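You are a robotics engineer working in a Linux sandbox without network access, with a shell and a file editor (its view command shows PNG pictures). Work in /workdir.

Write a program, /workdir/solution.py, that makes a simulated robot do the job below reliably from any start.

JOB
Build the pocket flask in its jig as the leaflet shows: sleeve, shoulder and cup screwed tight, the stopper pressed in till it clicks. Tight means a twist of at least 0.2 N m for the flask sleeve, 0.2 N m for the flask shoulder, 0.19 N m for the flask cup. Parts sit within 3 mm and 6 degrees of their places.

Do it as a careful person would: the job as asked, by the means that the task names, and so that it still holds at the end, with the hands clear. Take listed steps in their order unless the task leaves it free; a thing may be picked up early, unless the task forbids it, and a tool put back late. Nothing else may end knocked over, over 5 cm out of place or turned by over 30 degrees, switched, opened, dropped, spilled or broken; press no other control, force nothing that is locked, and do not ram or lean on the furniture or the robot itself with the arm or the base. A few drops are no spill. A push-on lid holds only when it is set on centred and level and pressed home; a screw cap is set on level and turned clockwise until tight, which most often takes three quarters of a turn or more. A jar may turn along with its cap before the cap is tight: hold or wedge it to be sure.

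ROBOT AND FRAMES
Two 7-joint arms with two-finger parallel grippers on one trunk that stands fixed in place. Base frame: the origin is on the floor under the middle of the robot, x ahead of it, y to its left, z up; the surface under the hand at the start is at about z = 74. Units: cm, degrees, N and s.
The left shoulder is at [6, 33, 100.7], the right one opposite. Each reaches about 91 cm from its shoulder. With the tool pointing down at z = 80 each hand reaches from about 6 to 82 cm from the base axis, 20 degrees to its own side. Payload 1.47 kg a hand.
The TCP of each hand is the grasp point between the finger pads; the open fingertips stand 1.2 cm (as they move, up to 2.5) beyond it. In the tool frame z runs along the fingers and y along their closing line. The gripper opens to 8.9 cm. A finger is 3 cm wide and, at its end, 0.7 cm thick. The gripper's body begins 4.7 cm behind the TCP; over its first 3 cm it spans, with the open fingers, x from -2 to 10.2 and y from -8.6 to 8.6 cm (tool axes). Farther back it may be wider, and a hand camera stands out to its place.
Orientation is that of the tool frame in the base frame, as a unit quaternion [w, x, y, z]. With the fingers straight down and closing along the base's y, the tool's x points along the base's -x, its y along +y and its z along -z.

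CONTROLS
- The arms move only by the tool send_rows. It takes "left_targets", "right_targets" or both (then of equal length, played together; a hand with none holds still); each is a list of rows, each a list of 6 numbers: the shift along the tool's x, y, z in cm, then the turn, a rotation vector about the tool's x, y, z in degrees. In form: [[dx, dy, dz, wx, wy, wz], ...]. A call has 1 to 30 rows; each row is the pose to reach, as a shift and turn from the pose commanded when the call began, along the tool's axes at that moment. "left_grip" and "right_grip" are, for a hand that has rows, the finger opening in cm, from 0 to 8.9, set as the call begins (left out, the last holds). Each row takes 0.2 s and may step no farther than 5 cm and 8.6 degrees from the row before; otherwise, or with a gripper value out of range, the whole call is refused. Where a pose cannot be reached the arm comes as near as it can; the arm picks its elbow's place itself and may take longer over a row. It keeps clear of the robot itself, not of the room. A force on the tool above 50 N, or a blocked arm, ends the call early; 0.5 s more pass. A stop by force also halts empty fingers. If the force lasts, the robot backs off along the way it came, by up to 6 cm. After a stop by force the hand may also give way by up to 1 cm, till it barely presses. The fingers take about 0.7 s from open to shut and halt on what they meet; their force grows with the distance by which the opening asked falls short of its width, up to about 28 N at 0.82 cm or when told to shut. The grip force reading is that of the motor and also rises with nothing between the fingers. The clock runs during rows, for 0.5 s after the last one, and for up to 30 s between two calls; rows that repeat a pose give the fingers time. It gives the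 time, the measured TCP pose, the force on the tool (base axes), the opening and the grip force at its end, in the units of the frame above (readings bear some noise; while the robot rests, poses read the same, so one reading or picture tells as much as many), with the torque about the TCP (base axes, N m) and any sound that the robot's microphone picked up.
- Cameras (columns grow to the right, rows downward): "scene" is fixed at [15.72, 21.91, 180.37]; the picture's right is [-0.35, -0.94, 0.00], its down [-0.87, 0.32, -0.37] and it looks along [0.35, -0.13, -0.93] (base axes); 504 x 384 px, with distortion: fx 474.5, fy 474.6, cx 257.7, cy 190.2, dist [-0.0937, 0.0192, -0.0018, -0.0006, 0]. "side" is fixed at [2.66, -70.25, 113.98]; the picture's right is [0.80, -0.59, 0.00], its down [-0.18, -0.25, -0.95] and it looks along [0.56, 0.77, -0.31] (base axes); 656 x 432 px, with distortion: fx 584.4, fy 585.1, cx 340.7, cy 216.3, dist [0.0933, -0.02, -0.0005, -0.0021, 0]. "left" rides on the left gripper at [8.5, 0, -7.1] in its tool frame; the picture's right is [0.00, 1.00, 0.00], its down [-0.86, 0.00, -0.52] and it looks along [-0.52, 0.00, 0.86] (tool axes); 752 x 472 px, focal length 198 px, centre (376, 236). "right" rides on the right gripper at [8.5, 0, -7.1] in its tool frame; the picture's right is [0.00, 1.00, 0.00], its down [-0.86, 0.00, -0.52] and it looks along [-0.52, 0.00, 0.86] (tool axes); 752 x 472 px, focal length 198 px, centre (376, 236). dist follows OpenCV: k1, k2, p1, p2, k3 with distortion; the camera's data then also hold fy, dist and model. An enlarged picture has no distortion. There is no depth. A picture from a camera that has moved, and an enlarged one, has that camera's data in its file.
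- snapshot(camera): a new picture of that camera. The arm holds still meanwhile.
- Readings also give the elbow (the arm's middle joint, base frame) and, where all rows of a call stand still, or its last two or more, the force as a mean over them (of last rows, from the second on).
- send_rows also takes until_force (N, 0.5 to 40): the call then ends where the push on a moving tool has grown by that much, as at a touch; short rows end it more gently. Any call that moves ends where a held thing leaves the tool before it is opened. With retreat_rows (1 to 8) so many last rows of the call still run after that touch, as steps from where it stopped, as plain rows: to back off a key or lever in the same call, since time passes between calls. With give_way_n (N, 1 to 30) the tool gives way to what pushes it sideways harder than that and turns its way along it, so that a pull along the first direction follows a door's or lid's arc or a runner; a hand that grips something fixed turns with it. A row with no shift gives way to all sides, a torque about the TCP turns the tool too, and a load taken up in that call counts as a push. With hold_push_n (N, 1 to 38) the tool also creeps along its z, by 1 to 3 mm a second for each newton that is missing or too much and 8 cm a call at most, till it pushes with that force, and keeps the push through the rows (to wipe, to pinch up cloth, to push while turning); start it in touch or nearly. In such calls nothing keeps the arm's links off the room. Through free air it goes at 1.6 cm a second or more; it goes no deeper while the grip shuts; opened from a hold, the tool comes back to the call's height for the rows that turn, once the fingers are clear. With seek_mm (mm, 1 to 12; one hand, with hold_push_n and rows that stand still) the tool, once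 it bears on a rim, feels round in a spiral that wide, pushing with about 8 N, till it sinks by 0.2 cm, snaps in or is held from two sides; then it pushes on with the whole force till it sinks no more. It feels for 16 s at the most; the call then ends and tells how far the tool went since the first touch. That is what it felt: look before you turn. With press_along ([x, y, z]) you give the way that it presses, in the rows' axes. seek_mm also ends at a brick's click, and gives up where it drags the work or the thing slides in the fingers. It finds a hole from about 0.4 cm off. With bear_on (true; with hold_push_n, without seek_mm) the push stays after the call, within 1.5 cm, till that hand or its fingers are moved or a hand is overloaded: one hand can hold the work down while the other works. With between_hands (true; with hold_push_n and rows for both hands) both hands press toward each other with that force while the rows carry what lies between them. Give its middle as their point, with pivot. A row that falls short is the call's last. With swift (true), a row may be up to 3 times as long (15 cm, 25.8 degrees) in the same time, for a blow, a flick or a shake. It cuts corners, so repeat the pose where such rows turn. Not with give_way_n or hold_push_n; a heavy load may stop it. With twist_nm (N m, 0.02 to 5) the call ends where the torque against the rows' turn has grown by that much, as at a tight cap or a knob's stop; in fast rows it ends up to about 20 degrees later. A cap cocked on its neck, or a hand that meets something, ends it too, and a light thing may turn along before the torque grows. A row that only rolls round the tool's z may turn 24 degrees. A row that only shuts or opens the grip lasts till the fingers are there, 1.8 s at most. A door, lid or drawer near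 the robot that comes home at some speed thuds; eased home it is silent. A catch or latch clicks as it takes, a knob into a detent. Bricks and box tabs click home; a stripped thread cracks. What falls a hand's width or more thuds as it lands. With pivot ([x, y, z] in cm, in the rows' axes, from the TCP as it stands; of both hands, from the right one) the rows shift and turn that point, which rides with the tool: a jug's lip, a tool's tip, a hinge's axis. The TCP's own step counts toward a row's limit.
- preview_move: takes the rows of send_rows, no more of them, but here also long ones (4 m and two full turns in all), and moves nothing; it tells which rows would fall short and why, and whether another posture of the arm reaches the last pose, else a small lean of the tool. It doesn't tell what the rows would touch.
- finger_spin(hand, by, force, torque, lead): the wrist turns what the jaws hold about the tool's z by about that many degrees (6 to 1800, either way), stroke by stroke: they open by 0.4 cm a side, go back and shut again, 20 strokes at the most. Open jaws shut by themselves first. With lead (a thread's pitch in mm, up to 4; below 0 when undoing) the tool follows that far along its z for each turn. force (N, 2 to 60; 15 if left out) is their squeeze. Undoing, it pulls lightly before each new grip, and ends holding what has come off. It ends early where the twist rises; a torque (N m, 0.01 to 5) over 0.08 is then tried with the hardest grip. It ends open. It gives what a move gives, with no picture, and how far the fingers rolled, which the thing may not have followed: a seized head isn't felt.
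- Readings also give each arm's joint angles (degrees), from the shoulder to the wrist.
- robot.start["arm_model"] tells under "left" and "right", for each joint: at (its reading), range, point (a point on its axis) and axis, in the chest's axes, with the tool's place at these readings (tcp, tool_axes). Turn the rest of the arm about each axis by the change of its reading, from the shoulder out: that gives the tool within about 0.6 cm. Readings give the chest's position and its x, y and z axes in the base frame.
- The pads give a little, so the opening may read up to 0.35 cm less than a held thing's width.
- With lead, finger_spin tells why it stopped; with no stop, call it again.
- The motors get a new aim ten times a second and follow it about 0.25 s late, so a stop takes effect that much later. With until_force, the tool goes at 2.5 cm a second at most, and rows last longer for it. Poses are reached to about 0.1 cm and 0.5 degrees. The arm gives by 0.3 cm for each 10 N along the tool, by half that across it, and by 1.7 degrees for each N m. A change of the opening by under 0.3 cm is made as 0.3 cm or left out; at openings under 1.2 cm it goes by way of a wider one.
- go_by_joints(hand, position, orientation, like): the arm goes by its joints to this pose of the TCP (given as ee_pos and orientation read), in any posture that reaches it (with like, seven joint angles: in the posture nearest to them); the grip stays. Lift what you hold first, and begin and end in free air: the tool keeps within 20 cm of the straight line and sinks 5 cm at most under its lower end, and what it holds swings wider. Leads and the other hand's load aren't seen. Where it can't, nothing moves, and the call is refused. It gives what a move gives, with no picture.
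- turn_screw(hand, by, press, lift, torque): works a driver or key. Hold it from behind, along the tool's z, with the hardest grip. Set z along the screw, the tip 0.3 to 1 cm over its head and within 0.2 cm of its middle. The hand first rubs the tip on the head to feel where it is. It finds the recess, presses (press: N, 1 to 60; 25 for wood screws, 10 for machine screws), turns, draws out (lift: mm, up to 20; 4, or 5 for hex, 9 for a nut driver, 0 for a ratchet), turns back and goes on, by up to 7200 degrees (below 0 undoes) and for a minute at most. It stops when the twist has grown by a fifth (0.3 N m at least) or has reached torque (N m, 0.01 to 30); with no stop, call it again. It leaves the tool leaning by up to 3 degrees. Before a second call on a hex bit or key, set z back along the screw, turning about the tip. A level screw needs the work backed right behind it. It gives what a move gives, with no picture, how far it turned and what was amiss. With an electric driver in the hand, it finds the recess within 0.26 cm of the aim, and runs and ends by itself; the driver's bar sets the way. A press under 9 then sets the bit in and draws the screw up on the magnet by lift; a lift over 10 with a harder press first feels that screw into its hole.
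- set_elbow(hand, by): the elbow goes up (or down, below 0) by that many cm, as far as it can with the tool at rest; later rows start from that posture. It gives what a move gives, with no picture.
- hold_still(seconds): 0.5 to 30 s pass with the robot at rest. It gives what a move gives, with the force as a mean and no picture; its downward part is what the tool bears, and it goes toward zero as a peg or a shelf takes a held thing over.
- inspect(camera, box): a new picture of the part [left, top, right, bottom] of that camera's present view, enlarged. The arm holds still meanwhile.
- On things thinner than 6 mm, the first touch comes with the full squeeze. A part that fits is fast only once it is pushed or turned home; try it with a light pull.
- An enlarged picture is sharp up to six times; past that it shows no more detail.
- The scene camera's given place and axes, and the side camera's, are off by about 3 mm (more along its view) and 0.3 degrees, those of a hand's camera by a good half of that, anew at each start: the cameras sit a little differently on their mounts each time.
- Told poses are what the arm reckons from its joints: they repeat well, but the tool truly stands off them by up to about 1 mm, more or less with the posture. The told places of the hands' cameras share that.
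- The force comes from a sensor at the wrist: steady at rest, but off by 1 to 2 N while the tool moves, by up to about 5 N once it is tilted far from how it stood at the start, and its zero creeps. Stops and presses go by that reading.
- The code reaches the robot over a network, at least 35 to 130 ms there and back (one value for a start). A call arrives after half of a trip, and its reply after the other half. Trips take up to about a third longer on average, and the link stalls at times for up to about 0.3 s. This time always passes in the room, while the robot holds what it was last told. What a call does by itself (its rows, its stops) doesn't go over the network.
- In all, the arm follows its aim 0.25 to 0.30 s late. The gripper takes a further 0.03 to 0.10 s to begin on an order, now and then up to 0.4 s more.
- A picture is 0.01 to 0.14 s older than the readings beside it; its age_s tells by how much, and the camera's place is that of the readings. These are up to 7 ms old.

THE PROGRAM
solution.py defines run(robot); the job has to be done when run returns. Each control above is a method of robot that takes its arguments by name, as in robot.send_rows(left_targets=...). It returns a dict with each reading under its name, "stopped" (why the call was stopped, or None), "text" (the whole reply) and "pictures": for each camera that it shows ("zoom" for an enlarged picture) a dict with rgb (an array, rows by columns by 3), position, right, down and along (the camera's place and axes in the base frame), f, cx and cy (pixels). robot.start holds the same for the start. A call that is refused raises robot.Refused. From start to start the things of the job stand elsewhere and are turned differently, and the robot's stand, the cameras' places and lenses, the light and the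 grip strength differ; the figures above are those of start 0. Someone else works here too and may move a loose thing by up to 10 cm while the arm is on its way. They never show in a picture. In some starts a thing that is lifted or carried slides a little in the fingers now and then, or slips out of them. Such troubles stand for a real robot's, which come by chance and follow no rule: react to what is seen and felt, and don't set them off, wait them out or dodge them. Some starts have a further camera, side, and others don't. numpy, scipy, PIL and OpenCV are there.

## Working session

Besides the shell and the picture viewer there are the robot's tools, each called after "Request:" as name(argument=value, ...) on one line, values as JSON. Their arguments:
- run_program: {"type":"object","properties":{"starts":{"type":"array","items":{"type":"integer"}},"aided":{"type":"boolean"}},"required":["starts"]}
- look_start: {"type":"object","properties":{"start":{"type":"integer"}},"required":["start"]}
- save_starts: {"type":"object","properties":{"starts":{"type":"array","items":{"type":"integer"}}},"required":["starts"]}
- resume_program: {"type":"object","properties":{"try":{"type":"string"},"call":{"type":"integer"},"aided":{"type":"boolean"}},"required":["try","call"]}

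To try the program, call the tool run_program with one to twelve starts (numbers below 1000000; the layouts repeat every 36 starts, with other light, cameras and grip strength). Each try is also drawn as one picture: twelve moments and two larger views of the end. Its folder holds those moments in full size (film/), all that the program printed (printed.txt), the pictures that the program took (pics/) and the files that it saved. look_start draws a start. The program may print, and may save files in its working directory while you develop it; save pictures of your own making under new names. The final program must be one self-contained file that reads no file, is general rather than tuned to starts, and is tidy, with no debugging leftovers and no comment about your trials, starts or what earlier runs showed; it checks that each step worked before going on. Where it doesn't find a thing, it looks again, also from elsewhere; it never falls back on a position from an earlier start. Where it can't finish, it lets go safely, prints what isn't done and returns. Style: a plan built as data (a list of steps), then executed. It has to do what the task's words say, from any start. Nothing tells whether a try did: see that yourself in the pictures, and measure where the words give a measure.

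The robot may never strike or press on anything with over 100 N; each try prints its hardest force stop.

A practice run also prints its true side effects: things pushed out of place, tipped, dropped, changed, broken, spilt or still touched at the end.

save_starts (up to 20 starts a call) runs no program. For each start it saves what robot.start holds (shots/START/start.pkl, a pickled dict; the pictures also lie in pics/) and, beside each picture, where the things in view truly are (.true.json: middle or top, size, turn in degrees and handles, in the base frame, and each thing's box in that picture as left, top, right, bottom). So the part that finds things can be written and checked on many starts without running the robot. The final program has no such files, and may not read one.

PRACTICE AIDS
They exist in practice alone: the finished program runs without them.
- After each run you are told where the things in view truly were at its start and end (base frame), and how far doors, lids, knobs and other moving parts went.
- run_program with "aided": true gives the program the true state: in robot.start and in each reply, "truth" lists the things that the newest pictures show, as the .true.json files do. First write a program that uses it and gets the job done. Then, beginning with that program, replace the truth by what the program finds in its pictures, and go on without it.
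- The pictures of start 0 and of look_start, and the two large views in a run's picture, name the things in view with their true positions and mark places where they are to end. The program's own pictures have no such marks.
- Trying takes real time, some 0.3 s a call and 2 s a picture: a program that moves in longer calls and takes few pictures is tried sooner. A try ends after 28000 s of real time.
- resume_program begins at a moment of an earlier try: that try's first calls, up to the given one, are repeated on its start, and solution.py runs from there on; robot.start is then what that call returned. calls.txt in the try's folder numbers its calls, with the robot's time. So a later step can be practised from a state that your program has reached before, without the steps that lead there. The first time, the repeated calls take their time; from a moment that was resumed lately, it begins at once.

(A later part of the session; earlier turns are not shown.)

```bash
cd /workdir; sed -n 1,330p src/h_work.py
```

```text
# ---------------------------------------------------------------- the work

PITCH = 3.5                 # of the threads, mm
LEAST_TWIST = 0.3           # what has to do if the fingers slip before a part's own twist is reached
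TRIES = 10
SETBACKS = (Trouble, LookupError, ValueError)           # the last two: a thing or a way that was counted on is missing
EITHER_WAY = np.array([-10, 0, 10, 170, 180, 190])      # yaws at which the fingers close along nearly the same line


class Builder:
    def __init__(self, robot):
        self.robot = robot
        self.arms = [Arm(robot, "left"), Arm(robot, "right")]
        self.bench = Bench()
        self.trusted = False    # whether the loose parts are thought to be where the bench has them
        self.surveys = 0
        self.built = []         # the parts that are home
        self.holder = None      # the arm that holds a part
        self.load = None        # that part's step
        self.grasp = None       # its pose in the tool frame
        self.handled = set()    # the parts that have been lifted, and so may have fallen
        self.nudges = 0
        self.stray = None       # the part last handled, which may have got onto the jig unseen

    @property
    def jig(self):
        return self.bench.things[JIG]

    @property
    def held(self):
        return self.holder.pose @ self.grasp

    def stack(self, without=None):
        return [(shape, self.bench.things[shape]) for shape in [JIG] + self.built if shape is not without]

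    # -------- getting about

    def balls(self, arm, opening):
        """The hand and what it holds."""
        hand = hand_balls(round(opening, 1))
        return np.r_[hand, load_balls(self.load.part, self.grasp)] if arm is self.holder else hand

    def travel(self, arm, goal, opening=None):
        """Goes up, across and down by feel to a stance, no higher over the things between than it takes."""
        balls = self.balls(arm, max(opening or 0, arm.opening))

        def room(stances, doubt=0):
            return self.bench.room([stance.pose for stance in stances], balls, doubt=doubt).min()

        start, goal, routes = arm.stance, arm.unwound(goal), []
        limit = max(STRETCH - 1, *(np.linalg.norm(arm.posture(end.pose)[0]) for end in (start, goal)))
        at_ends = min(1.5, room([start, goal]) - 0.1)
        between = min(1.5, room([start.at_height(125), goal.at_height(125)]) - 0.1)
        for height in start.p[2] + np.arange(0, 45, 1.5):
            stops = [start.at_height(height), goal.at_height(max(height, goal.p[2]))]
            if max(abs(start.tilt), abs(goal.tilt)) > 20 and abs(goal.yaw - start.yaw) > 30:
                stops[1:1] = [Stance(stop.p, stop.yaw) for stop in stops]   # it turns with the fingers down
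            up, across, down = ([arm.drawn_in(stance, limit) for stance in leg] for leg in
                                (arm.line(stops[0]), arm.line(*stops[1:], start=stops[0]), arm.line(goal, start=stops[-1])))
            lack = max(at_ends - room(up + down), 0) + max(between - room(across, doubt=2 if arm is self.holder else 10), 0)
            routes.append((lack, up + across, down if height > goal.p[2] + 0.1 else []))
            if not lack or height > 120:
                break
        lack, over, down = min(routes, key=lambda route: route[0])
        arm.follow(over, opening, ease=True, **({"until_force": 5} if lack else {}))
        arm.follow(down, until_force=5)

    def rest(self, arm):
        """Where a hand waits: up and to its own side."""
        return Stance(np.array([46, max(arm.sign * self.bench.middle + 33, 27) * arm.sign, 103.0]), 180 - 90 * arm.sign)

    def park(self, arm):
        if np.linalg.norm(arm.pose.p - self.rest(arm).p) > 1:
            self.travel(arm, self.rest(arm))
            if abs(arm.read("joint angles")[2]) > 60:
                arm.take_posture(ELBOW_UP)

    def go(self, arm, stance, opening):
        """Brings one hand to a stance, with the other one out of its way."""
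        for other in self.arms:
            if other is not arm:
                self.park(other)
        self.travel(arm, stance, opening)

    # -------- looking round

    def view(self, point, side=None):
        """Brings a hand's camera over a point, if it can from the given side; returns that arm."""
        cost, arm, stance = easiest_view(self.bench, self.arms, point, side)
        if cost >= NEVER:
            raise Trouble("no hand gets there to look")
        self.go(arm, stance, 8.9)
        return arm

    def look_round(self):
        """Pictures of the whole bench from above, half of them by each hand, from other places each time."""
        shift, pictures = (0, 3, -3)[self.surveys % 3], []
        if not self.surveys:
            for arm in self.arms:
                arm.take_posture(ELBOW_UP, self.rest(arm).pose)
        self.surveys += 1
        for arm, (outer, inner) in zip(self.arms, ((28, 4), (-26, 0))):
            for x, y, yaw in [(x, outer, 90) for x in (42, 54, 66)] + [(x, inner, 70) for x in (66, 54, 42)]:
                stance = Stance(np.array([x + shift, y - arm.sign * abs(shift), 101.0]), 180 + yaw * arm.sign, 31)
                self.go(arm, arm.drawn_in(stance, STRETCH - 1), 8.9)
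                pictures.append(arm.look())
        return pictures

    def survey(self, wanted):
        """Finds the loose parts, and looks closer at the wanted one and at the liner, whose glass is hard to make out."""
        known = {shape: pose for shape, pose in self.bench.things.items() if shape in FIXTURES + self.built}
        self.trusted = False
        benches = [replace(bench, shunned=self.bench.shunned) for bench in read_bench(self.look_round(), known, wanted)]
        self.bench, self.arms[0].outermost = benches[0], benches[0].wall - 13.5
        liner = {} if LINER in known or wanted is LINER else {LINER: self.look_closer(LINER)}
        for bench in benches:
            self.bench = bench.having(liner)
            with suppress(Trouble):
                self.look_closer(wanted)
                self.trusted, self.stray = True, None
                return
        raise Unseen(wanted)

    def look_closer(self, part):
        """Makes out how a part lies, if need be from a second side; returns its pose."""
        pose, side = self.bench.things.get(part), None
        for _ in range(2 if pose else 0):
            arm = self.view(np.r_[part.spot(pose)[:2], part.top(pose)], side)
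            if self.sight_loose(arm, part, any_way=True):
                return self.bench.things[part]
            side = arm.pose.R[:, 1]
        raise Unseen(part)

    def sight_sleeve(self):
        """Tells the sleeve's top from its bottom by the thread that shows inside."""
        pose = self.bench.things[SLEEVE]
        ends = [(easiest_view(self.bench, self.arms, end([0, 0, SLEEVE.height]), end.axis if lies(end) else None), end)
                for end in (pose, SLEEVE.flipped(pose)) if end.axis[2] > -0.7]
        for (cost, arm, stance), end in sorted(ends, key=lambda entry: entry[0][0]):
            if cost >= NEVER:
                break
            self.go(arm, stance, 8.9)
            picture = arm.look(end([0, 0, SLEEVE.height]), 5)
            guess, _ = search(picture, SLEEVE_END, end, grid((X, 2.4, 0.12), (Y, 2.4, 0.12)), grid((Z, 6, 2)), 0.12)
            fit = refine([picture], SLEEVE_END, guess, [X, Y, 0.1 * Z], [3 * Z])
            _, thread = search(picture, SLEEVE_THREAD, fit.pose, grid((fit.pose.axis, 0.3, 0.02)), step=0.05)
            self.note("end", round(cost, 1), round(fit.match, 2), round(thread, 2))
            if fit.match > 0.48 and abs(thread - 0.3) > 0.05:
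                self.bench.things[SLEEVE] = fit.pose if thread > 0.3 else SLEEVE.flipped(fit.pose)
                return
        raise Unseen(SLEEVE)

    def calibrate(self, arm):
        """Looks at the jig from two opposite sides, which tells its place and how the camera sits."""
        fits, axes = [], []
        for side in (90, 270):
            stance = Stance(self.jig([0, 0, 11]), heading(self.jig.p - arm.shoulder) + side)
            self.go(arm, arm.drawn_in(stance, STRETCH - 1), 7)
            picture = arm.look(self.jig([0, 0, 2]), 5)
            guess, _ = search(picture, JIG, self.jig, grid((X, 1.0, 0.1), (Y, 1.0, 0.1)), span(6, 2)[:, None] * Z)
            fits.append(refine([picture], JIG, guess, [X, Y, Z], [3 * Z]))
            axes.append(picture.tool.R)
        if min(fit.match for fit in fits) < 0.6:
            del self.bench.things[JIG]
            raise Trouble("the jig does not show clearly")
        answer = np.linalg.lstsq(np.vstack([np.c_[X, Y, -R] for R in axes]),
                                 np.concatenate([fit.pose.p - BENCH * Z for fit in fits]), rcond=None)[0]
        arm.mount = arm.mount + answer[2:]
        arm.axis = np.r_[answer[:2], BENCH]
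        self.bench.things[JIG] = Pose(arm.axis, fits[-1].pose.R)

    # -------- taking a part

    def sight_loose(self, arm, part, any_way=False):
        """Measures a part's place from close by, with any_way also its tilt; tells whether it showed."""
        pose = self.bench.things[part]
        picture = arm.look(part.middle(pose), np.hypot(part.radius, part.height / 2) + 1.5 + any_way)
        others = self.bench.near(part.middle(pose), without=part)
        if part.long and lies(pose):
            fit = find_lying(picture, part, pose, part is not SLEEVE, others)
        elif not part.long and part is not RING and (any_way or part in self.handled or not self.bench.stands(part)):
            fit = find_fallen(picture, part, part.spot(pose), others)
        else:
            guess, _ = search(picture, part, pose, grid((X, 1.2, 0.1), (Y, 1.2, 0.1)), grid((Z, 6 * (part is RING), 2)),
                              others=others)
            fit = refine([picture], part, guess, [X, Y], [3 * Z], others)
            if fit.match < 0.55:
                fit = find_askew(picture, part, pose, others)
        self.note("loose", part.name, part.middle(fit.pose), fit.pose.axis, round(fit.match, 2))
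        if fit.match < (0.45 if part is LINER else 0.55) or part.middle(fit.pose)[1] > self.bench.wall - 1.2:
            return False
        ends_alike = part is SPRING and fit.pose.axis @ pose.axis < -0.5
        self.bench.things[part] = part.flipped(fit.pose) if ends_alike else fit.pose
        return True

    def shun(self, part, stance, why):
        """Notes that the part could not be taken from this stance, and that it has to be found anew."""
        self.bench.shunned += (stance,)
        self.stray = part if self.bench.on_jig(part) else None
        del self.bench.things[part]
        return Trouble(why)

    def pick(self, way):
        """Takes a part, after a close look at it, and lifts it."""
        step, arm, part, pose = way.step, way.arm, way.step.part, self.bench.things[way.step.part]
        top, yaw, on_jig = part.top(pose), way.pick_yaw, self.bench.on_jig(part)
        self.note("way", part.name, way.arm.side, np.array([way.cost, way.lean, way.pick_yaw, way.put_yaw]), way.goal.p)
        self.go(arm, step.stance(pose, yaw, way.lean).at_height(top + 4.5), step.width + 1.6)
        if not on_jig:
            if not self.sight_loose(arm, part):
                raise Unseen(part)
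            if angle_between(self.bench.things[part].axis, pose.axis) > 30:
                raise Trouble("it lies otherwise than it seemed to")
            pose = self.bench.things[part]
        stance = step.stance(pose, yaw + wrap(heading(pose.axis) - yaw, 180) * lies(pose), way.lean)
        arm.move(stance.at_height(top + 3))
        if arm.feel(stance.p, force=4, step=0.45) and arm.pose.p[2] > stance.p[2] + 0.2:
            raise self.shun(part, stance, "the fingers met something beside it")
        self.grasp = arm.pose.inverse @ pose
        self.grasp = self.grasp.shifted(-(self.grasp([0, 0, step.hold])[1] + step.offset) * Y)
        arm.grip(step.width - step.squeeze)
        self.note("grip", arm.opening, arm.read("grip_force"), arm.force)
        if abs(arm.opening - step.width) > 0.4 and not step.soft:
            arm.grip(step.width + 1.2)
            raise self.shun(part, stance, "the fingers do not hold it as meant")
        if on_jig and step.twist:
            arm.call("finger_spin", by=-720, force=25, lead=-PITCH)
        self.lift(arm, step)

    def lift(self, arm, step):
        self.holder, self.load, self.stray, arm.heard = arm, step, step.part, ""
        self.handled.add(step.part)
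        del self.bench.things[step.part]
        arm.move(arm.stance.shifted(3 * Z), step=1.0)

    def sight_held(self):
        """Measures how the part sits in the fingers, in which it may have slid."""
        arm, step, pose = self.holder, self.load, self.held
        part = step.part.all_round if step.fallen else step.part
        picture = arm.look(part.middle(pose), np.hypot(part.radius, part.height / 2) + 1)
        across = arm.pose.R[:, 1]
        ahead = np.cross(across, pose.axis)
        squash = np.eye(3) - np.outer(across, across) * step.soft * (1 - (arm.opening + 0.05) / step.width)
        pose = Pose(pose.p, squash @ pose.R)
        turns = [3 * pose.axis] * (step.way_round is not None)
        fit = refine([picture], part, pose, [0.05 * ahead, 0.1 * across, 0.02 * pose.axis], turns)
        if fit.match < 0.7:
            guess, _ = search(picture, part, pose.shifted(-0.4 * pose.axis), grid((ahead, 1.0, 0.1), (pose.axis, 1.2, 0.1)),
                              span(18, 3)[:, None] * across)
            slid = refine([picture], part, guess, [ahead, 0.1 * across, pose.axis], [5 * across] + turns)
            fit = slid if slid.match > max(0.5, fit.match + 0.15) else fit
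        if fit.match < 0.35:
            raise Trouble("it does not show between the fingers")
        pose = Pose(fit.pose.p, Rotation.from_matrix(np.linalg.solve(squash, fit.pose.R)).as_matrix())
        self.grasp = arm.pose.inverse @ (find_facing(picture, part, pose) if part in (FOOT, RING) else pose)

    def let_go(self):
        """Opens the fingers and draws them clear of the part."""
        arm, step, pose = self.holder, self.load, self.held
        if step.soft:
            arm.grip(step.width + 0.02)     # it springs back and slides down between the fingers
        arm.grip(step.width + 1.2)
        self.holder, self.bench.things[step.part] = None, pose
        if abs(arm.stance.tilt) > 35:
            arm.move(arm.stance.shifted(2 * Z - 4 * arm.aim.axis), step=2)
        else:
            arm.move(arm.drawn_in(arm.stance.at_height(step.part.top(pose) + 4.5), STRETCH + 0.3), step=1.5)

    def level(self, place, turn_by=0.0):
        """The stance in which the held part stands upright at this place."""
        now = self.holder.stance
        lean = np.degrees(np.arcsin(self.held.axis @ turn(now.yaw * Z) @ -X))
        stance = Stance(np.zeros(3), now.yaw + turn_by, now.tilt + lean)
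        return stance.shifted(place - stance.pose.R @ self.grasp.p)

    def put_down(self, way):
        """Sets the held part down on the bench at the way's goal."""
        arm, step, goal = way.arm, way.step, way.goal
        stance = step.stance(goal, way.put_yaw, way.lean)
        self.travel(arm, stance.shifted(4 * Z))
        with suppress(Trouble):
            self.sight_held()
        if goal.axis[2] > 0.99:
            stance = self.level(goal.p)
        arm.move(stance.shifted(3 * Z), step=1.5)
        arm.feel(stance.p - (0 if step.soft else 0.2 if step.fallen else 0.6) * Z, step=0.2)
        self.let_go()
        self.bench.things[step.part] = Pose(goal.p, upright(self.bench.things[step.part])) if goal.axis[2] > 0.99 else goal

    def carry(self, way):
        if way.arm:
            self.pick(way)
            self.put_down(way)

    def with_room(self, part, steps, plan_way):
        """The way that plan_way(bench) gives, if need be after moving a neighbour of the part away."""
        way = plan_way(self.bench)
        other = way.cost > 8 and in_the_way(self.bench, part, steps, plan_way)
        if not other:
            return way
        self.carry(choose_way(self.bench, self.arms, other, spots_beside(self.bench, self.arms, other.part, 4)))
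        return plan_way(self.bench)

    def set_right(self, steps):
        """Stands the first step's part up if it lies on its side or on its head."""
        part = steps[0].part
        step = replace(steps[0], wall=0.0, soft=part in (CUSHION, SEAL), fallen=not part.long)
        if part is SLEEVE:
            self.sight_sleeve()
        for moves_left in range(4, -1, -1):
            if self.bench.stands(part):
                return
            way = moves_left and self.with_room(part, steps, lambda bench: way_to_right(bench, self.arms, step))
            if not way or not way.arm:
                raise Trouble("it cannot be stood up")
            self.carry(way)
            if part.flat and lies(way.goal):    # it topples over its lower edge
                self.bench.things[part] = resting(part, part.spot(way.goal) - 0.8 * part.radius * unit(way.goal.axis * [1, 1, 0]))
            if step.fallen:
                self.look_closer(part)

    def bring_within_reach(self, steps):
        """Moves the next part aside if it is hard to take, and before a tall one goes on, all that it would hinder."""
        for k, step in enumerate(steps if steps[0].part.long else steps[:1]):
            if self.bench.stands(step.part):
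                self.carry(self.with_room(step.part, steps, lambda bench: way_in_time(bench, self.arms, step, steps[:k])))

    # -------- fitting a part

    def sight_mark(self):
```

```bash
cd /workdir; sed -n 331,585p src/h_work.py
```

```text
        """Where the holding hand's camera, standing as it does, sees the axis that the part has to go on."""
        arm, mark = self.holder, self.load.mark
        pose = Pose(np.r_[arm.axis[:2], self.bench.things[mark].p[2]], self.bench.things[mark].R)
        picture = arm.look(pose([0, 0, mark.height]), mark.radius + 1)
        others = self.stack(mark) + [(self.load.part, self.held)]
        guess, _ = search(picture, mark, pose, grid((X, 0.25, 0.05), (Y, 0.25, 0.05)), step=0.05, others=others)
        fit = refine([picture], mark, guess, [0.2 * X, 0.2 * Y], others=others, reach=0.08)
        return (fit.pose.p if fit.match > 0.45 else arm.axis)[:2]

    def lower(self, axis, lowest, force):
        """Lets the held part down along the axis until it meets this force or is at the lowest height."""
        arm = self.holder
        for height in [*np.arange(self.held.p[2] - 4, lowest + 1.5, -4.0), lowest]:
            if arm.feel(np.r_[axis, height] - arm.pose.R @ self.grasp.p, force, step=0.2 if height == lowest else 0.3):
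                return

    def hover(self, place):
        """Brings a soft part, which cannot feel its way, to the very place where it is to be let go."""
        for _ in range(7):
            self.lower(place[:2], place[2], force=3)
            miss = self.held.p - place
            self.note("hover", miss)
            if np.hypot(*miss[:2]) < 0.035 and abs(miss[2]) < 0.07:
                return
        if np.linalg.norm(miss) > 0.2:
            raise Trouble("the hand does not get it over its seat")

    def seat(self, way):
        """Brings the held part over the jig and lowers it onto its seat, feeling for the way in if it bears on a rim."""
        step, arm, part = way.step, way.arm, way.step.part
        top, rest = self.bench.top, BENCH + step.seat + step.early
        overs = [arm.drawn_in(aside(step.stance(Pose(np.r_[arm.axis[:2], top + rise]), way.put_yaw, way.lean)), STRETCH)
                 for rise in np.arange(1.7, 14)]
        room = self.bench.room([over.pose for over in overs], self.balls(arm, arm.opening))
        for _ in range(3):
            self.travel(arm, overs[np.minimum(room, 1).argmax()])
            self.sight_held()
            axis = self.sight_mark()
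            facing = heading(self.held.R[:, 0])
            turn_by = (wrap(heading(self.jig.R[:, 0]) - facing, 60) if part is FOOT
                       else 0 if step.way_round is None else wrap(step.way_round - facing))
            stance = self.level(np.r_[axis, top + 0.6], turn_by)
            arm.move(stance.at_height(max(stance.p[2] + 1.1, arm.aim.p[2])), stance, step=1.5)
            if step.soft:
                return self.hover(np.r_[axis, rest])
            lowest = rest if part is SPRING else rest - 0.4
            self.lower(axis, lowest, force=3)
            self.note("put", self.held.p - arm.axis, arm.force)
            if self.held.p[2] > rest + 0.2:
                self.lower(axis, lowest, force=9)
                self.note("firm", self.held.p - arm.axis, arm.force)
            if self.held.p[2] > rest + 0.25:
                arm.bear(8, rows=5, seek_mm=3)
                self.note("seek", self.held.p - arm.axis, arm.force, arm.reading["stopped"])
            if self.held.p[2] < rest + 0.3:
                return
            arm.move(arm.stance.shifted((top + 1.7 - self.held.p[2]) * Z), step=1.0)
        raise Trouble("it does not go down to its seat")

    def press(self):
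        arm = self.holder
        for force in (24, 30, 36):
            arm.bear(force, rows=10)
            self.note("press", force, self.held.p - arm.axis, arm.force, arm.heard)
            if "click" in arm.heard or "snap" in arm.heard:
                return
        self.let_go()
        raise Trouble("it does not click")

    def reach_round(self, step, offset, yaws, opening):
        """Sets the open fingers upright round the part that stands at this offset from the jig; returns the arm."""
        stances = [step.stance(Pose(self.jig.p + offset), yaw, 0) for yaw in yaws]
        _, arm, stance = easiest(self.bench, self.arms, stances, opening, self.bench.stack)
        stance = stance.shifted(arm.axis - self.jig.p)
        self.go(arm, arm.drawn_in(stance.at_height(self.bench.top + 3), STRETCH + 0.3), opening)
        arm.feel(stance.p, force=4, step=0.45)
        return arm

    def nudge(self, step):
        """Centres a soft part that sits askew, by shutting the fingers to its width from three sides."""
        for side in (0, 60, 120):
            arm = self.reach_round(step, step.seat * Z, side + EITHER_WAY, step.width + 2.6)
            for slack in (1.5, 0.7, 0.05, 1.5):
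                arm.grip(step.width + slack)
            arm.move(arm.drawn_in(arm.stance.at_height(self.bench.top + 4.5), STRETCH + 0.3), step=1.5)
        return arm

    def take_off(self, step):
        """Takes a soft part that hangs on the liner's neck, lightly till the fingers are clear of that, and lays it down."""
        offset = step.part.spot(self.bench.things[step.part]) - self.jig.p + step.seat * Z
        arm = self.reach_round(step, offset, heading(offset) + EITHER_WAY, step.width + 1.6)
        self.grasp = arm.pose.inverse @ Pose(arm.axis + offset)
        arm.grip(step.width - 0.62)
        arm.move(arm.stance.shifted(step.early * Z))
        arm.grip(step.width - step.squeeze)
        self.lift(arm, step)
        self.free_hands()
        self.look_closer(step.part)

    def screw(self, step):
        """Turns the part until it is tight, with a fresh, upright grip if the hand leans."""
        arm = self.holder
        if abs(arm.stance.tilt) > 2.5:
            self.let_go()
            arm = self.reach_round(step, (step.seat + step.early) * Z, range(0, 360, 10), step.width + 1.6)
            self.holder, self.grasp = arm, arm.pose.inverse @ Pose(arm.axis + (step.seat + step.early) * Z)
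        rolled = 0
        for twist in (step.twist, step.twist, LEAST_TWIST, LEAST_TWIST):
            arm.call("finger_spin", by=720, force=25, torque=twist, lead=PITCH)
            rolled += arm.reading["fingers rolled"]
            self.note("spin", self.held.p - arm.axis, rolled, arm.reading["stopped"], arm.force, arm.reading.get("heard"))
            if "twist" in str(arm.reading["stopped"]) and rolled > 400:
                return
        self.let_go()
        raise Trouble("it does not screw down")

    def sight_on_jig(self, step, enough, arm=None):
        """Fits the part on the jig, from several sides until the match is enough; the arm, if given, stands ready to look."""
        part, others, best = step.part, self.stack(), Fit(self.jig, 0.0)
        for side in [None] * bool(arm) + [Y, -Y]:
            if side is not None:
                arm = self.view(self.jig([0, 0, max(step.seat + part.height, self.bench.top - BENCH)]), side)
            home = Pose(arm.axis + step.seat * Z, turn((step.way_round or 0) * Z))
            picture = arm.look(home([0, 0, part.height]), part.radius + 2 + 0.6 * step.soft)
            shifts = grid((X, 0.3, 0.05), (Y, 0.3, 0.05), (Z, 0.45, 0.15)) + 0.3 * Z
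            guess, _ = search(picture, part, home, shifts, step=0.05, others=others)
            if part is RING:
                guess = find_facing(picture, part, guess, others)
            fit = refine([picture], part, guess, [X, Y, Z], [5 * X, 5 * Y, 3 * Z], others)
            if fit.match < 0.75:
                askew = find_askew(picture, part, Pose(home.p + 0.6 * Z, guess.R), others, 2.7 if step.soft else 1.5)
                fit = askew if askew.match > fit.match + 0.1 else fit
            off = part.middle(fit.pose) - part.middle(home)
            self.note("check", off, round(angle_between(fit.pose.axis, Z), 1), round(heading(fit.pose.R[:, 0]), 1), round(fit.match, 2))
            if fit.match > best.match and off[2] > -0.3:
                best = Fit(Pose(self.jig([0, 0, step.seat]) + off, fit.pose.R), fit.match)
            if best.match > enough:
                break
        return best

    def check(self, step, arm):
        """Makes sure by eye that the part is home; if not, notes where on the jig it lies."""
        home, enough = Pose(self.jig([0, 0, step.seat]), turn((step.way_round or 0) * Z)), 0.7 if step.soft else 0.6
        fit = self.sight_on_jig(step, enough, arm)
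        self.peek(step, "after")
        off, turned = fit.pose.p - home.p, step.way_round and wrap(heading(fit.pose.R[:, 0]) - step.way_round)
        if fit.match > enough:
            self.bench.things[step.part] = step.as_found(fit.pose)
            if off[2] > step.slack or np.hypot(*off[:2]) > 0.35 or angle_between(fit.pose.axis, Z) > 4.5 or abs(turned or 0) > 2.5:
                raise Trouble("it sits askew")
        elif not (step.twist or step.pressed):      # those were felt to be home
            del self.bench.things[step.part]
            raise Trouble("it does not show on the jig")
        self.bench.things[step.part] = home

    # -------- the steps

    def fit(self, steps):
        """One try at the first of these steps, from wherever its part is now."""
        step = steps[0]
        if step.soft and self.bench.on_jig(step.part):
            pose, self.nudges = self.bench.things[step.part], self.nudges + 1
            if angle_between(pose.axis, Z) < 20 and np.linalg.norm(step.part.spot(pose) - self.jig.p) < 0.7 and self.nudges % 4:
                return self.check(step, self.nudge(step))
            self.take_off(step)
        if not self.bench.on_jig(step.part):
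            if not self.trusted or step.part not in self.bench.things:
                self.survey(step.part)
            for arm in self.arms[::-1]:
                if arm.axis is None:
                    self.calibrate(arm)
            self.set_right(steps)
            self.bring_within_reach(steps)
        way = way_home(self.bench, self.arms, step)
        if not way.arm:
            raise Trouble("there is no way to take it")
        self.pick(way)
        self.seat(way)
        if step.pressed:
            self.press()
        if step.twist:
            self.screw(step)
        arm = self.holder
        self.let_go()
        self.check(step, arm)

    def free_hands(self):
        """Sets down what a hand still holds."""
        arm, step = self.holder, self.load
        if arm and (step.soft or arm.opening > step.width - 0.6):
            self.put_down(way_back(self.bench, arm, step, self.held))
        self.holder = None

    def recover(self, step):
        """After a trouble: frees the hands and finds the part, plainly on the jig, else on the bench, else dimly on the jig."""
        self.free_hands()
        if self.bench.on_jig(step.part):
            return
        fit = self.sight_on_jig(step, 0.78) if self.stray is step.part else Fit(None, 0.0)
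        if fit.match <= 0.78:
            try:
                return self.survey(step.part)
            except Trouble:
                if fit.match < 0.6:
                    raise
        self.bench.things[step.part] = step.as_found(fit.pose)

    def build(self, plan):
        """Works through the plan; returns the steps that could not be done."""
        for k, step in enumerate(plan):
            for attempt in range(TRIES):
                try:
                    if attempt:
                        self.recover(step)
                    self.fit(plan[k:])
                    self.built.append(step.part)
                    print(f"{step.part.name}: done")
                    break
                except SETBACKS as trouble:
                    print(f"{step.part.name}: {trouble}")
                    self.note("TROUBLE", step.part.name, trouble)
            else:
                return plan[k:]
        return []

    def stand_back(self):
        """Leaves the hands empty and clear of the work."""
        for _ in range(2):
            with suppress(*SETBACKS):
                self.free_hands()
                for arm in self.arms:
                    self.park(arm)


PLAN = [
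    Step(FOOT, JIG, seat=1.2, hold=1.1, sure=(-22, 0)),
    Step(SPRING, FOOT, seat=2.8, hold=1.0, early=0.65, slack=0.6, sure=(-8, 8)),
    Step(CUSHION, FOOT, seat=4.0, hold=1.1, wall=0.75),
    Step(LINER, CUSHION, seat=4.85, hold=8.0),
    Step(SPACER, LINER, seat=14.7, hold=0.2),
    Step(SLEEVE, JIG, seat=3.4, hold=11.0, early=0.55, twist=0.5),
    Step(SEAL, SPACER, seat=16.75, hold=0.2, early=0.7, soft=True, sure=(-15, 15)),
    Step(SHOULDER, SLEEVE, seat=16.1, hold=0.85, early=0.55, twist=0.5),
    Step(RING, SHOULDER, seat=17.9, hold=0.1, way_round=-89),
    Step(STOPPER, SHOULDER, seat=18.9, hold=1.4, early=0.1, pressed=True),
    Step(BEAKER, RING, seat=19.45, hold=1.0),
    Step(CUP, RING, seat=18.5, hold=0.9, early=0.55, twist=0.4),
]


def run(robot):
    builder = Builder(robot)
    left = builder.build(PLAN)
    builder.stand_back()
    print("Not done: " + ", ".join(step.part.name for step in left) if left else "The flask is built.")
```

```bash
cd /workdir; cat src/f_arm.py
```

```text
# ---------------------------------------------------------------- the arms

UPPER_ARM, FOREARM, WRIST_OFFSET, TOOL_LENGTH = 29.77, 35.12, 7.6, 24.7
STRETCH = 64.3              # the wrist's farthest distance from the shoulder
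ELBOW_UP = [0, -15, 0, 120, 0, 75, -90]     # a posture of the joints that is far from all their stops


class Chain:
    """An arm's joints, to foresee where its elbow goes."""

    def __init__(self, model, chest):
        self.at, self.range = np.array(model["at"]), np.array(model["range"])
        self.points, self.axes = np.array(model["point"]) + chest, unit(np.array(model["axis"]))
        self.tool = Pose(np.array(model["tcp"]) + chest, Rotation.from_matrix(np.transpose(model["tool_axes"])).as_matrix())

    def forward(self, joints):
        """The tool's pose, the joints' places and the Jacobian, in which a radian counts as 20 cm."""
        link, points, axes = Pose(np.zeros(3)), [], []
        for point, axis, angle in zip(self.points, self.axes, joints - self.at):
            points.append(link(point))
            axes.append(link.R @ axis)
            link = link @ Pose(np.zeros(3)).turned(axis * angle, point)
        tool, points, axes = link @ self.tool, np.array(points), np.array(axes)
        return tool, points, np.c_[np.cross(axes, tool.p - points), 20 * axes].T

    def track(self, joints, pose):
        """The joints after they have followed the tool to a pose nearby with the least motion."""
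        for _ in range(20):
            tool, _, jacobian = self.forward(joints)
            miss = np.r_[pose.p - tool.p, 20 * cv2.Rodrigues(pose.R @ tool.R.T)[0].ravel()]
            if np.linalg.norm(miss) < 0.02:
                break
            step = np.degrees(jacobian.T @ np.linalg.solve(jacobian @ jacobian.T + np.eye(6), miss))
            joints = joints + step / max(1, np.abs(step).max() / 6)
        return joints

    def swings(self, joints):
        """Other postures for the same tool pose, with the elbow swung to either side."""
        tool, _, jacobian = self.forward(joints)
        for sign in (1, -1):
            swung, way = joints, sign * np.linalg.svd(jacobian)[2][-1]
            for _ in range(7):
                swung = self.track(swung + 14 * way, tool)
                free = np.linalg.svd(self.forward(swung)[2])[2][-1]
                way = free * np.sign(free @ way)
                yield swung


class Arm:
    def __init__(self, robot, side):
        self.robot, self.side = robot, side
        self.sign = 1 if side == "left" else -1
        self.chain = Chain(robot.start["arm_model"][side], robot.start["chest position"])
        self.shoulder = self.chain.points[0]
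        self.outermost = abs(self.shoulder[1]) + 2 if side == "left" else np.inf    # for elbow and wrist
        self.mount, self.axis = CAMERA_AT, None     # the camera in the tool frame; the jig as this arm finds it
        self.reading, self.heard = robot.start, ""
        self.aim = self.pose        # the pose last commanded, from which rows are counted

    def read(self, name):
        return self.reading[f"{self.side}_{name}"]

    @property
    def pose(self):
        w, x, y, z = self.read("orientation")
        return Pose(np.array(self.read("ee_pos")), Rotation.from_quat([x, y, z, w]).as_matrix())

    @property
    def opening(self):
        return self.read("gripper_width")

    @property
    def force(self):
        return np.array(self.reading.get(self.side + "_mean force", self.read("force")))

    @property
    def stance(self):
        """The commanded pose, with its yaw counted as the last joint stands."""
        yaw = heading(self.aim.R[:, 1]) - 90
        tilt = np.degrees(np.arctan2(self.aim.R[2, 0], -self.aim.R[2, 2]))
        middle = heading(self.aim.p - self.shoulder) + 180 + self.sign * self.read("joint angles")[6]
        return Stance(self.aim.p, middle + wrap(yaw - middle), tilt)

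    def unwound(self, stance):
        """The same stance with the yaw that the last joint reaches without passing its stop."""
        middle = heading(stance.p - self.shoulder) + 180
        return Stance(stance.p, middle + wrap(stance.yaw - middle), stance.tilt)

    def posture(self, pose):
        """With the elbow up: the wrist as seen from the shoulder, and the way of the forearm."""
        knuckle = forearm = pose.p - TOOL_LENGTH * pose.axis - self.shoulder
        for _ in range(3):
            wrist = knuckle - WRIST_OFFSET * unit(forearm - (forearm @ pose.axis) * pose.axis)
            length, way = np.linalg.norm(wrist), unit(wrist)
            cosine = (FOREARM ** 2 + length ** 2 - UPPER_ARM ** 2) / (2 * FOREARM * length)
            bend = np.arccos(np.clip(cosine, -1, 1)) + np.radians(12.4)
            forearm = way * np.cos(bend) - unit(Z - way[2] * way) * np.sin(bend)
        return wrist, forearm

    def strain(self, stance):
        """How near the arm comes to a limit of its joints: 0 at ease, 1 or more where it cannot stand so."""
        wrist, forearm = self.posture(stance.pose)
        local = stance.pose.R.T @ forearm
        level_twist = wrap(stance.yaw - heading(stance.p - self.shoulder) - 180)
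        twist = level_twist + wrap(heading(local) - level_twist)
        length = np.linalg.norm(wrist)
        return max(0, 1 + (length - STRETCH) / 2.5, 1 + (23 - length) / 5,
                   1 + (max(abs(twist), abs(level_twist)) - 160) / 30, 1 + (abs(twist - level_twist) - 75) / 30,
                   1 + (20 - angle_between(local, Z)) / 15,
                   1 + (self.sign * (wrist + self.shoulder)[1] - self.outermost - 1.5) / 4)

    def drawn_in(self, stance, limit):
        """The stance, brought toward the shoulder if the wrist would be farther away than the limit."""
        wrist, _ = self.posture(stance.pose)
        excess = np.hypot(*wrist[:2]) - np.sqrt(max(limit ** 2 - wrist[2] ** 2, 0))
        return stance.shifted(-max(excess, 0) * unit(wrist * [1, 1, 0]))

    def ask(self, control, **arguments):
        try:
            reply = getattr(self.robot, control)(**arguments)
        except self.robot.Refused as refusal:
            raise Trouble(str(refusal)) from None
        self.heard += str(reply.get("heard") or "")
        return reply

    def call(self, control, **arguments):
        """Runs a control that leaves the tool at rest."""
        self.reading = self.ask(control, hand=self.side, **arguments)
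        self.aim = self.pose

    def take_posture(self, joints, pose=None):
        """Sets the arm to the posture nearest to these joint angles, with the tool at this pose or where it is."""
        pose = pose or self.pose
        x, y, z, w = Rotation.from_matrix(pose.R).as_quat().tolist()
        with suppress(Trouble):
            self.call("go_by_joints", position=pose.p.tolist(), orientation=[w, x, y, z], like=joints)

    def send(self, poses, grip=None, **options):
        """Plays poses as rows; returns why the call was stopped, if it was."""
        steps = [self.aim.inverse @ pose for pose in poses]
        options[self.side + "_targets"] = [
            np.r_[step.p, Rotation.from_matrix(step.R).as_rotvec(degrees=True)].tolist() for step in steps]
        if grip is not None:
            options[self.side + "_grip"] = float(np.clip(grip, 0, 8.9))
        self.reading = self.ask("send_rows", **options)
        stopped = self.reading["stopped"]
        self.aim, now = poses[-1], self.pose
        astray = stopped or "hold_push_n" in options or np.linalg.norm(now.p - self.aim.p) > 0.3
        trust = 1.0 if astray else 0.25 if np.linalg.norm(self.force) < 3 else 0.0
        twist = Rotation.from_matrix(now.R @ self.aim.R.T).as_rotvec(degrees=True)
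        self.aim = Pose(self.aim.p + trust * (now.p - self.aim.p), turn(trust * twist) @ self.aim.R)
        return stopped

    def line(self, *stops, step=3.6, start=None):
        """Stances in even steps through the stops, from the start or from where the tool stands."""
        stances = [start or self.stance]
        for stop in stops:
            last = np.r_[stances[-1].p, stances[-1].yaw, stances[-1].tilt]
            way = np.r_[stop.p, stop.yaw, stop.tilt] - last
            count = int(np.ceil(max(np.linalg.norm(way[:3]) / step, np.linalg.norm(way[3:]) / 7.5)))
            stances += [Stance(s[:3], *s[3:]) for s in last + np.outer(np.arange(1, count + 1), way) / max(count, 1)]
        return stances[1:] or stances

    def unease(self, joints, poses):
        """Along a way from this posture: 1 or more with the elbow far out, a joint near its stop or two joints in line."""
        worst = []
        for pose in poses:
            joints = self.chain.track(joints, pose)
            elbow, wrist = self.chain.forward(joints)[1][3:5] - self.shoulder
            aside = abs(unit(np.cross(wrist, Z)) @ elbow)
            margin = np.minimum(joints - self.chain.range[:, 0], self.chain.range[:, 1] - joints).min()
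            outward = self.sign * (elbow + self.shoulder)[1] - self.outermost
            worst.append(max(aside / 12, 1 + outward / 3, 1 + (8 - margin) / 30, 1 + (12 - abs(joints[5])) / 20,
                             1 + (35 - np.hypot(joints[1], abs(joints[2]) - 90)) / 30))
        return np.array(worst)

    def ease_elbow(self, poses):
        """Swings the elbow if the way ahead calls for it; tells how many of the poses are then safe to play."""
        joints = np.array(self.read("joint angles"))
        unease = self.unease(joints, poses)
        if unease.max() > 1:
            ways = [(self.unease(swung, [self.aim] + poses), swung) for swung in self.chain.swings(joints)]
            eased, swung = min(ways, key=lambda way: np.maximum(way[0], 0.7).mean() + 3 * max(way[0][:6].max(), 1))
            if np.maximum(eased, 1).mean() < np.maximum(unease, 1).mean() - 0.002 or eased.max() < 1:
                self.take_posture(swung.tolist())
                unease = self.unease(np.array(self.read("joint angles")), poses)
        return max(3, int(np.argmax(np.r_[unease > max(1, unease[0]), True])))

    def follow(self, stances, grip=None, ease=False, **options):
        """Goes through the stances and comes to rest."""
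        poses = [stance.pose for stance in stances]
        while poses:
            count = self.ease_elbow(poses[:28]) if ease else 28
            now, poses = poses[:count], poses[count:]
            stopped = self.send(now + now[-1:] * 2, grip, **options)
            if stopped:
                raise Trouble(stopped)

    def move(self, *stops, step=3.6):
        """Goes straight through stances nearby, turning the short way round."""
        yaw = self.stance.yaw
        self.follow(self.line(*(replace(stop, yaw=yaw + wrap(stop.yaw - yaw)) for stop in stops), step=step))

    def feel(self, goal, force=3.0, step=0.25):
        """Goes slowly to the goal, allowing for how the tool stands off its aim; tells whether it touched."""
        way = goal - self.pose.p
        count = int(np.clip(np.ceil(np.linalg.norm(way) / step), 1, 28))
        poses = [self.aim.shifted(way * (k + 1) / count) for k in range(count)]
        return bool(self.send(poses + poses[-1:] * 2, until_force=force))

    def bear(self, force, rows, **options):
        """Presses straight down and then rests where that has brought the tool."""
        if not self.send([self.aim] * rows, hold_push_n=force, press_along=(self.aim.R.T @ -Z).tolist(), **options):
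            self.take_posture(self.read("joint angles"))

    def grip(self, opening):
        self.send([self.aim] * 4, opening)

    def look(self, point=None, radius=None):
        """A picture from the hand's camera: all it sees, or enlarged round a ball at this point."""
        if point is None:
            shot = self.ask("snapshot", camera=self.side)["pictures"][self.side]
        else:
            local = CAMERA_AXES @ (self.pose.inverse(point) - CAMERA_AT)
            stretch = np.linalg.norm(local) / local[2]
            half = np.clip(FOCAL * radius * stretch / local[2], 40, 235) * MIDDLE / MIDDLE[1]
            middle = np.clip(MIDDLE + FOCAL * local[:2] / local[2], half, 2 * MIDDLE - half)
            box = [int(v) for v in np.r_[middle - half, middle + half]]
            shot = self.ask("inspect", camera=self.side, box=box)["pictures"]["zoom"]
        return Picture(shot, self.pose.p, self.opening, self.mount)
```

```bash
cd /workdir; cat src/b_shapes.py; cat dev/e8.py
```

```text
# ---------------------------------------------------------------- the things on the bench

@dataclass(eq=False)
class Shape:
    """A turned body. Its frame has the origin in the middle of its underside and z up."""
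    name: str
    colour: tuple
    section: list           # closed half section as (radius, height) corners
    rims: list              # the corners that show as edges in a picture
    walls: list = ()        # pairs of corners whose surface shows as an outline
    lines: list = ()        # straight edges, as pairs of points
    bends: list = ()        # corners that show only where they are part of the outline
    under: list = ()        # more rims, which show when it has fallen over
    lying: float = 90       # its tilt when it lies on its side

    @cached_property
    def radius(self):
        return max(r for r, _ in self.section)

    @cached_property
    def height(self):
        return max(z for _, z in self.section)

    @property
    def long(self):
        return self.height > 3 * self.radius

    @property
    def flat(self):
        return self.height < 0.6 * self.radius

    @cached_property
    def all_round(self):
        """The shape with the edges that show from any side."""
        def apart(corners, others):
            return [a for a in corners if all(np.hypot(a[0] - b[0], a[1] - b[1]) > 0.11 for b in others)]

        walls = [(a, b) for a, b in zip(self.section, self.section[1:]) if b[1] - a[1] > 0.3]
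        rims = [*self.under, *apart(self.rims, self.under)]
        bends = apart([end for wall in walls for end in wall], rims)
        return replace(self, rims=rims, walls=walls, bends=bends) if self.under else self

    @cached_property
    def _filled(self):
        grid = np.zeros((int(self.height * 50) + 5, int(self.radius * 50) + 3), np.uint8)
        cv2.fillPoly(grid, [np.int32(np.round(np.array(self.section) * 50 + [0, 2]))], 1)
        return cv2.erode(grid, np.ones((3, 3), np.uint8)) > 0

    def middle(self, pose):
        return pose([0, 0, self.height / 2])

    def spot(self, pose):
        """The point of the bench under its middle."""
        return np.r_[self.middle(pose)[:2], BENCH]

    def flipped(self, pose):
        """The pose turned end for end."""
        return pose @ Pose(self.height * Z, turn(180 * Y))

    def top(self, pose):
        """The height of its highest point."""
        up = min(abs(pose.axis[2]), 1)
        return self.middle(pose)[2] + up * self.height / 2 + np.sqrt(1 - up ** 2) * self.radius

    def distance(self, points):
        """How far points in its frame are from the cylinder round it; below 0 inside."""
        out = np.hypot(points[..., 0], points[..., 1]) - self.radius
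        up = np.abs(points[..., 2] - self.height / 2) - self.height / 2
        return np.hypot(np.maximum(out, 0), np.maximum(up, 0)) + np.minimum(np.maximum(out, up), 0)

    def hides(self, points, eye):
        """Which of the points this body hides from the eye, both given in its frame."""
        along = np.arange(0.12, np.hypot(2 * self.radius, self.height), 0.05)
        ray = points[:, None] + along[:, None] * unit(eye - points)[:, None]
        rows, columns = self._filled.shape
        row = np.clip(np.round(ray[..., 2] * 50).astype(int) + 2, 0, rows - 1)
        column = np.minimum(np.round(np.hypot(ray[..., 0], ray[..., 1]) * 50).astype(int), columns - 1)
        return self._filled[row, column].any(1)

    def edges(self, eye, gap=0.15):
        """Points and directions of the edges that show from the eye, in the body's frame."""
        points, ways, lines = [], [], list(self.lines)
        for r, z in [*self.rims, *self.bends]:
            outward = compass(max(32, int(2 * np.pi * r / gap)))
            circle = r * outward + z * Z
            kept = ~self.hides(circle, 2 * circle - eye) if (r, z) in self.bends else slice(None)
            points.append(circle[kept])
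            ways.append(np.cross(Z, outward[kept]))
        for (r0, z0), (r1, z1) in self.walls:
            cosine = (r0 + (eye[2] - z0) * (r1 - r0) / (z1 - z0)) / max(np.hypot(*eye[:2]), 1e-6)
            if abs(cosine) < 0.95:
                for a in np.arctan2(eye[1], eye[0]) + np.arccos(cosine) * np.array([-1, 1]):
                    lines.append([(r * np.cos(a), r * np.sin(a), z) for r, z in ((r0, z0), (r1, z1))])
        for a, b in np.array(lines, float):
            count = max(2, int(np.linalg.norm(b - a) / gap))
            points.append(a + np.linspace(0.1, 0.9, count)[:, None] * (b - a))
            ways.append(np.tile(unit(b - a), (count, 1)))
        points, ways = np.concatenate(points), np.concatenate(ways)
        shown = ~self.hides(points, eye)
        return points[shown], ways[shown]

    def skin(self, eye):
        """Points of the surface that face the eye, in the body's frame."""
        corners, points = np.array(self.section), []
        for a, b in zip(corners, np.roll(corners, -1, axis=0)):
            (dr, dz), count = unit(b - a), int(np.linalg.norm(b - a) + 0.87)
            for r, z in a + np.outer((np.arange(count) + 0.5) / count, b - a):
                outward = compass(int(6 * r) + 4)
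                points.append((r * outward + z * Z)[(dz * outward - dr * Z) @ unit(eye) > 0.6])
        points = np.concatenate(points)
        return points[~self.hides(points, eye)]


def resting(shape, spot, toward=0.0, tilt=0.0):
    """The pose of a shape that touches the floor with its middle over a spot, tilted toward this heading."""
    axes = turn(toward * Z) @ turn(tilt * Y)
    lowest = min(z * axes[2, 2] - r * abs(axes[2, 0]) for r, z in shape.section)
    return Pose(spot - lowest * Z - axes[:, 2] * [1, 1, 0] * shape.height / 2, axes)


def hexagon(radius, z):
    corners = radius * compass(6) + z * Z
    return list(zip(corners, np.roll(corners, 1, axis=0)))


BLACK, WHITE, TEAL = (26, 29, 30), (175, 181, 188), (50, 106, 122)

JIG = Shape(
    "jig", WHITE,
    section=[(0, 0), (3.99, 0), (3.99, 2.0), (2.97, 2.0), (2.97, 1.2), (0, 1.2)],
    rims=[(3.99, 2.0)], lines=hexagon(2.955, 2.0))
STAND = Shape(
    "round stand", WHITE,
    section=[(0, 0), (3.03, 0), (3.03, 2.8), (2.45, 2.8), (2.45, 0.8), (0, 0.8)],
    rims=[(3.03, 2.8), (2.45, 2.8)])
BOSS = Shape("boss for the carrying ring", WHITE, section=[(0, 0), (2.25, 0), (2.25, 2.8), (0, 2.8)], rims=[(2.25, 2.8)])
PEG = Shape("peg", WHITE, section=[(0, 0), (0.75, 0), (0.75, 1.6), (0, 1.6)], rims=[(0.75, 1.6)])
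FIXTURES = [JIG, STAND, BOSS, PEG]

FOOT = Shape(
    "flask foot", BLACK,
    section=[(0, 0), (2.48, 0), (2.48, 0.9), (2.88, 0.9), (2.88, 2.2), (2.62, 2.2), (2.62, 3.1), (2.55, 3.2),
             (2.41, 3.2), (2.32, 2.95), (2.32, 1.63), (0.76, 1.63), (0.76, 2.4), (0.55, 2.7), (0, 2.7)],
    rims=[(2.88, 2.2), (2.55, 3.2), (2.41, 3.2), (2.32, 1.63), (0.55, 2.7)], under=[(2.88, 0.9)])
FOOT_HEXAGON = Shape("foot's hexagon", BLACK, FOOT.section, rims=[], lines=hexagon(2.86, 0.1))
SPRING = Shape(
    "foot spring", (95, 108, 110),
    section=[(0.84, 0), (0.98, 0), (0.98, 1.6), (0.84, 1.6)],
    rims=[(0.85, 1.53), (0.95, 1.53), (0.95, 0.2)], walls=[((0.95, 0), (0.95, 1.6))])
COILS = replace(SPRING, rims=[(0.95, z) for z in np.linspace(0.03, 1.57, 12)])
CUSHION = Shape(
    "liner cushion", (78, 37, 35),
    section=[(0, 0), (2.26, 0), (2.26, 0.6), (2.59, 0.6), (2.59, 2.2), (2.39, 2.2), (2.33, 0.8), (0, 0.8)],
    rims=[(2.585, 2.2), (2.39, 2.2), (2.59, 0.6)], walls=[((2.59, 0.6), (2.59, 2.2))], under=[(2.26, 0)])
LINER = Shape(
    "glass liner", (143, 144, 148),
    section=[(0, 0), (1.9, 0), (2.26, 0.7), (2.26, 9.77), (1.48, 10.8), (1.48, 12.36), (1.33, 12.5), (1.27, 12.5),
             (1.12, 12.36), (1.12, 9), (0, 9)],
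    rims=[(1.48, 12.36), (1.12, 12.36)], bends=[(2.26, 9.77), (2.26, 0.7), (1.9, 0)],
    walls=[((2.26, 0.7), (2.26, 9.77)), ((2.26, 9.77), (1.48, 10.8)), ((1.48, 10.8), (1.48, 12.36))])
SPACER = Shape(
    "spacer ring", (166, 166, 156),
    section=[(2.27, 0), (2.62, 0), (2.62, 0.85), (2.445, 1.2), (1.8, 1.2), (1.8, 0.75)],
    rims=[(2.445, 1.2), (1.8, 1.2), (2.62, 0.85), (2.62, 0)], under=[(2.27, 0)])
SLEEVE = Shape(
    "flask sleeve", TEAL,
    section=[(2.8, 0), (2.92, 0), (2.92, 13.3), (2.885, 13.4), (2.67, 13.4), (2.67, 0.3)],
    rims=[(2.885, 13.4), (2.67, 13.4), (2.92, 0.05), (2.8, 0)], walls=[((2.92, 0), (2.92, 13.3))])
SLEEVE_END = Shape("sleeve's end", TEAL, SLEEVE.section, rims=[(2.9, 13.38)], walls=[((2.92, 9), (2.92, 13.3))])
SLEEVE_THREAD = Shape("thread in the sleeve's top", TEAL, SLEEVE.section, rims=[(2.62, 12.8)])
SEAL = Shape(
    "neck seal", WHITE,
    section=[(1.55, 0), (1.85, 0), (1.85, 0.8), (1.75, 0.9), (1.08, 0.9), (1.08, 0.6), (1.55, 0.6)],
    rims=[(1.85, 0.8), (1.75, 0.9), (1.08, 0.9), (1.85, 0.05)], under=[(1.8, 0), (1.53, 0.1), (1.08, 0.62)])
SHOULDER = Shape(
    "flask shoulder", BLACK,
    section=[(2.34, 0), (2.6, 0), (2.6, 0.8), (2.88, 0.8), (2.88, 1.55), (2.69, 1.83), (2.37, 1.83), (2.37, 3.3),
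             (2.28, 3.4), (1.94, 3.4), (1.94, 3.9), (1.83, 4.0), (1.34, 4.0), (1.23, 3.9), (1.23, 1.8), (2.3, 1.7)],
    rims=[(2.88, 1.55), (2.69, 1.83), (2.28, 3.4), (1.94, 3.9), (1.83, 4.0), (1.34, 4.0), (1.23, 3.9)],
    under=[(2.34, 0), (2.56, 0), (2.88, 0.8), (1.23, 1.8)], lying=108)
RING = Shape(
    "carrying ring", (180, 157, 79),
    section=[(2.4, 0), (2.87, 0), (2.87, 0.6), (2.4, 0.6)],
    rims=[(2.87, 0.6), (2.4, 0.6)],
    lines=[((2.9, y, 0.3), (4.2, y, 0.3)) for y in (-1.07, -0.66, 0.66, 1.07)]
    + [((x, -0.5, 0.3), (x, 0.5, 0.3)) for x in (4.52, 4.9)])
RING_LOOP = replace(RING, rims=[])
STOPPER = Shape(
    "flask stopper", (165, 60, 57),
    section=[(0, 0), (1.11, 0), (1.22, 0.14), (1.22, 1.2), (1.6, 1.2), (1.6, 2.48), (1.47, 2.6), (0, 2.6)],
    rims=[(1.6, 2.48), (1.47, 2.6), (1.6, 1.2)], walls=[((1.6, 1.2), (1.6, 2.48))],
    under=[(1.11, 0), (1.22, 0.14), (1.22, 1.2)])
BEAKER = Shape(
    "inner beaker", WHITE,
    section=[(2.02, 0), (2.21, 0), (2.21, 2.35), (2.11, 2.6), (0, 2.6), (0, 2.38), (1.82, 2.38), (2.02, 2.18)],
    rims=[(2.11, 2.6), (2.21, 0.1)], walls=[((2.21, 0), (2.21, 2.35))], under=[(2.24, 0), (2.03, 0.05), (2.02, 2.18)])
CUP = Shape(
    "flask cup", TEAL,
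    section=[(2.42, 0), (2.73, 0), (2.73, 3.65), (2.615, 4.0), (0, 4.0), (0, 3.78), (2.22, 3.78), (2.42, 3.58)],
    rims=[(2.615, 4.0), (2.73, 0.15)], walls=[((2.73, 0), (2.73, 3.65))], under=[(2.74, 0.05), (2.42, 0.06), (2.42, 3.58)])
PARTS = [FOOT, SPRING, CUSHION, LINER, SPACER, SLEEVE, SEAL, SHOULDER, RING, STOPPER, BEAKER, CUP]


_read=read_bench
def read_bench(pics,known,wanted):
    keep('survey%03d'%_spy[0].n,pics,dict(_spy[0].truth)); bs=_read(pics,known,wanted); b=bs[0]; J=b.things[JIG].p
    log('SURVEY',J[:2],'wall %.1f rack %.1f leaflet %.1f'%(b.wall-J[1],b.rack-J[1],b.leaflet-J[0]),wanted.name,*[wanted.middle(x.things[wanted]).round(1) for x in bs])
    log('   ',*['%s%s%s'%(S.name.split()[-1][:5],S.middle(p).round(1),'' if p.axis[2]>.7 else p.axis.round(1)) for S,p in b.things.items() if S in PARTS and S not in known])
    return bs
_run=run
def run(robot):
    _spy[0]=Spy(robot); _run(_spy[0]); log('END')
```

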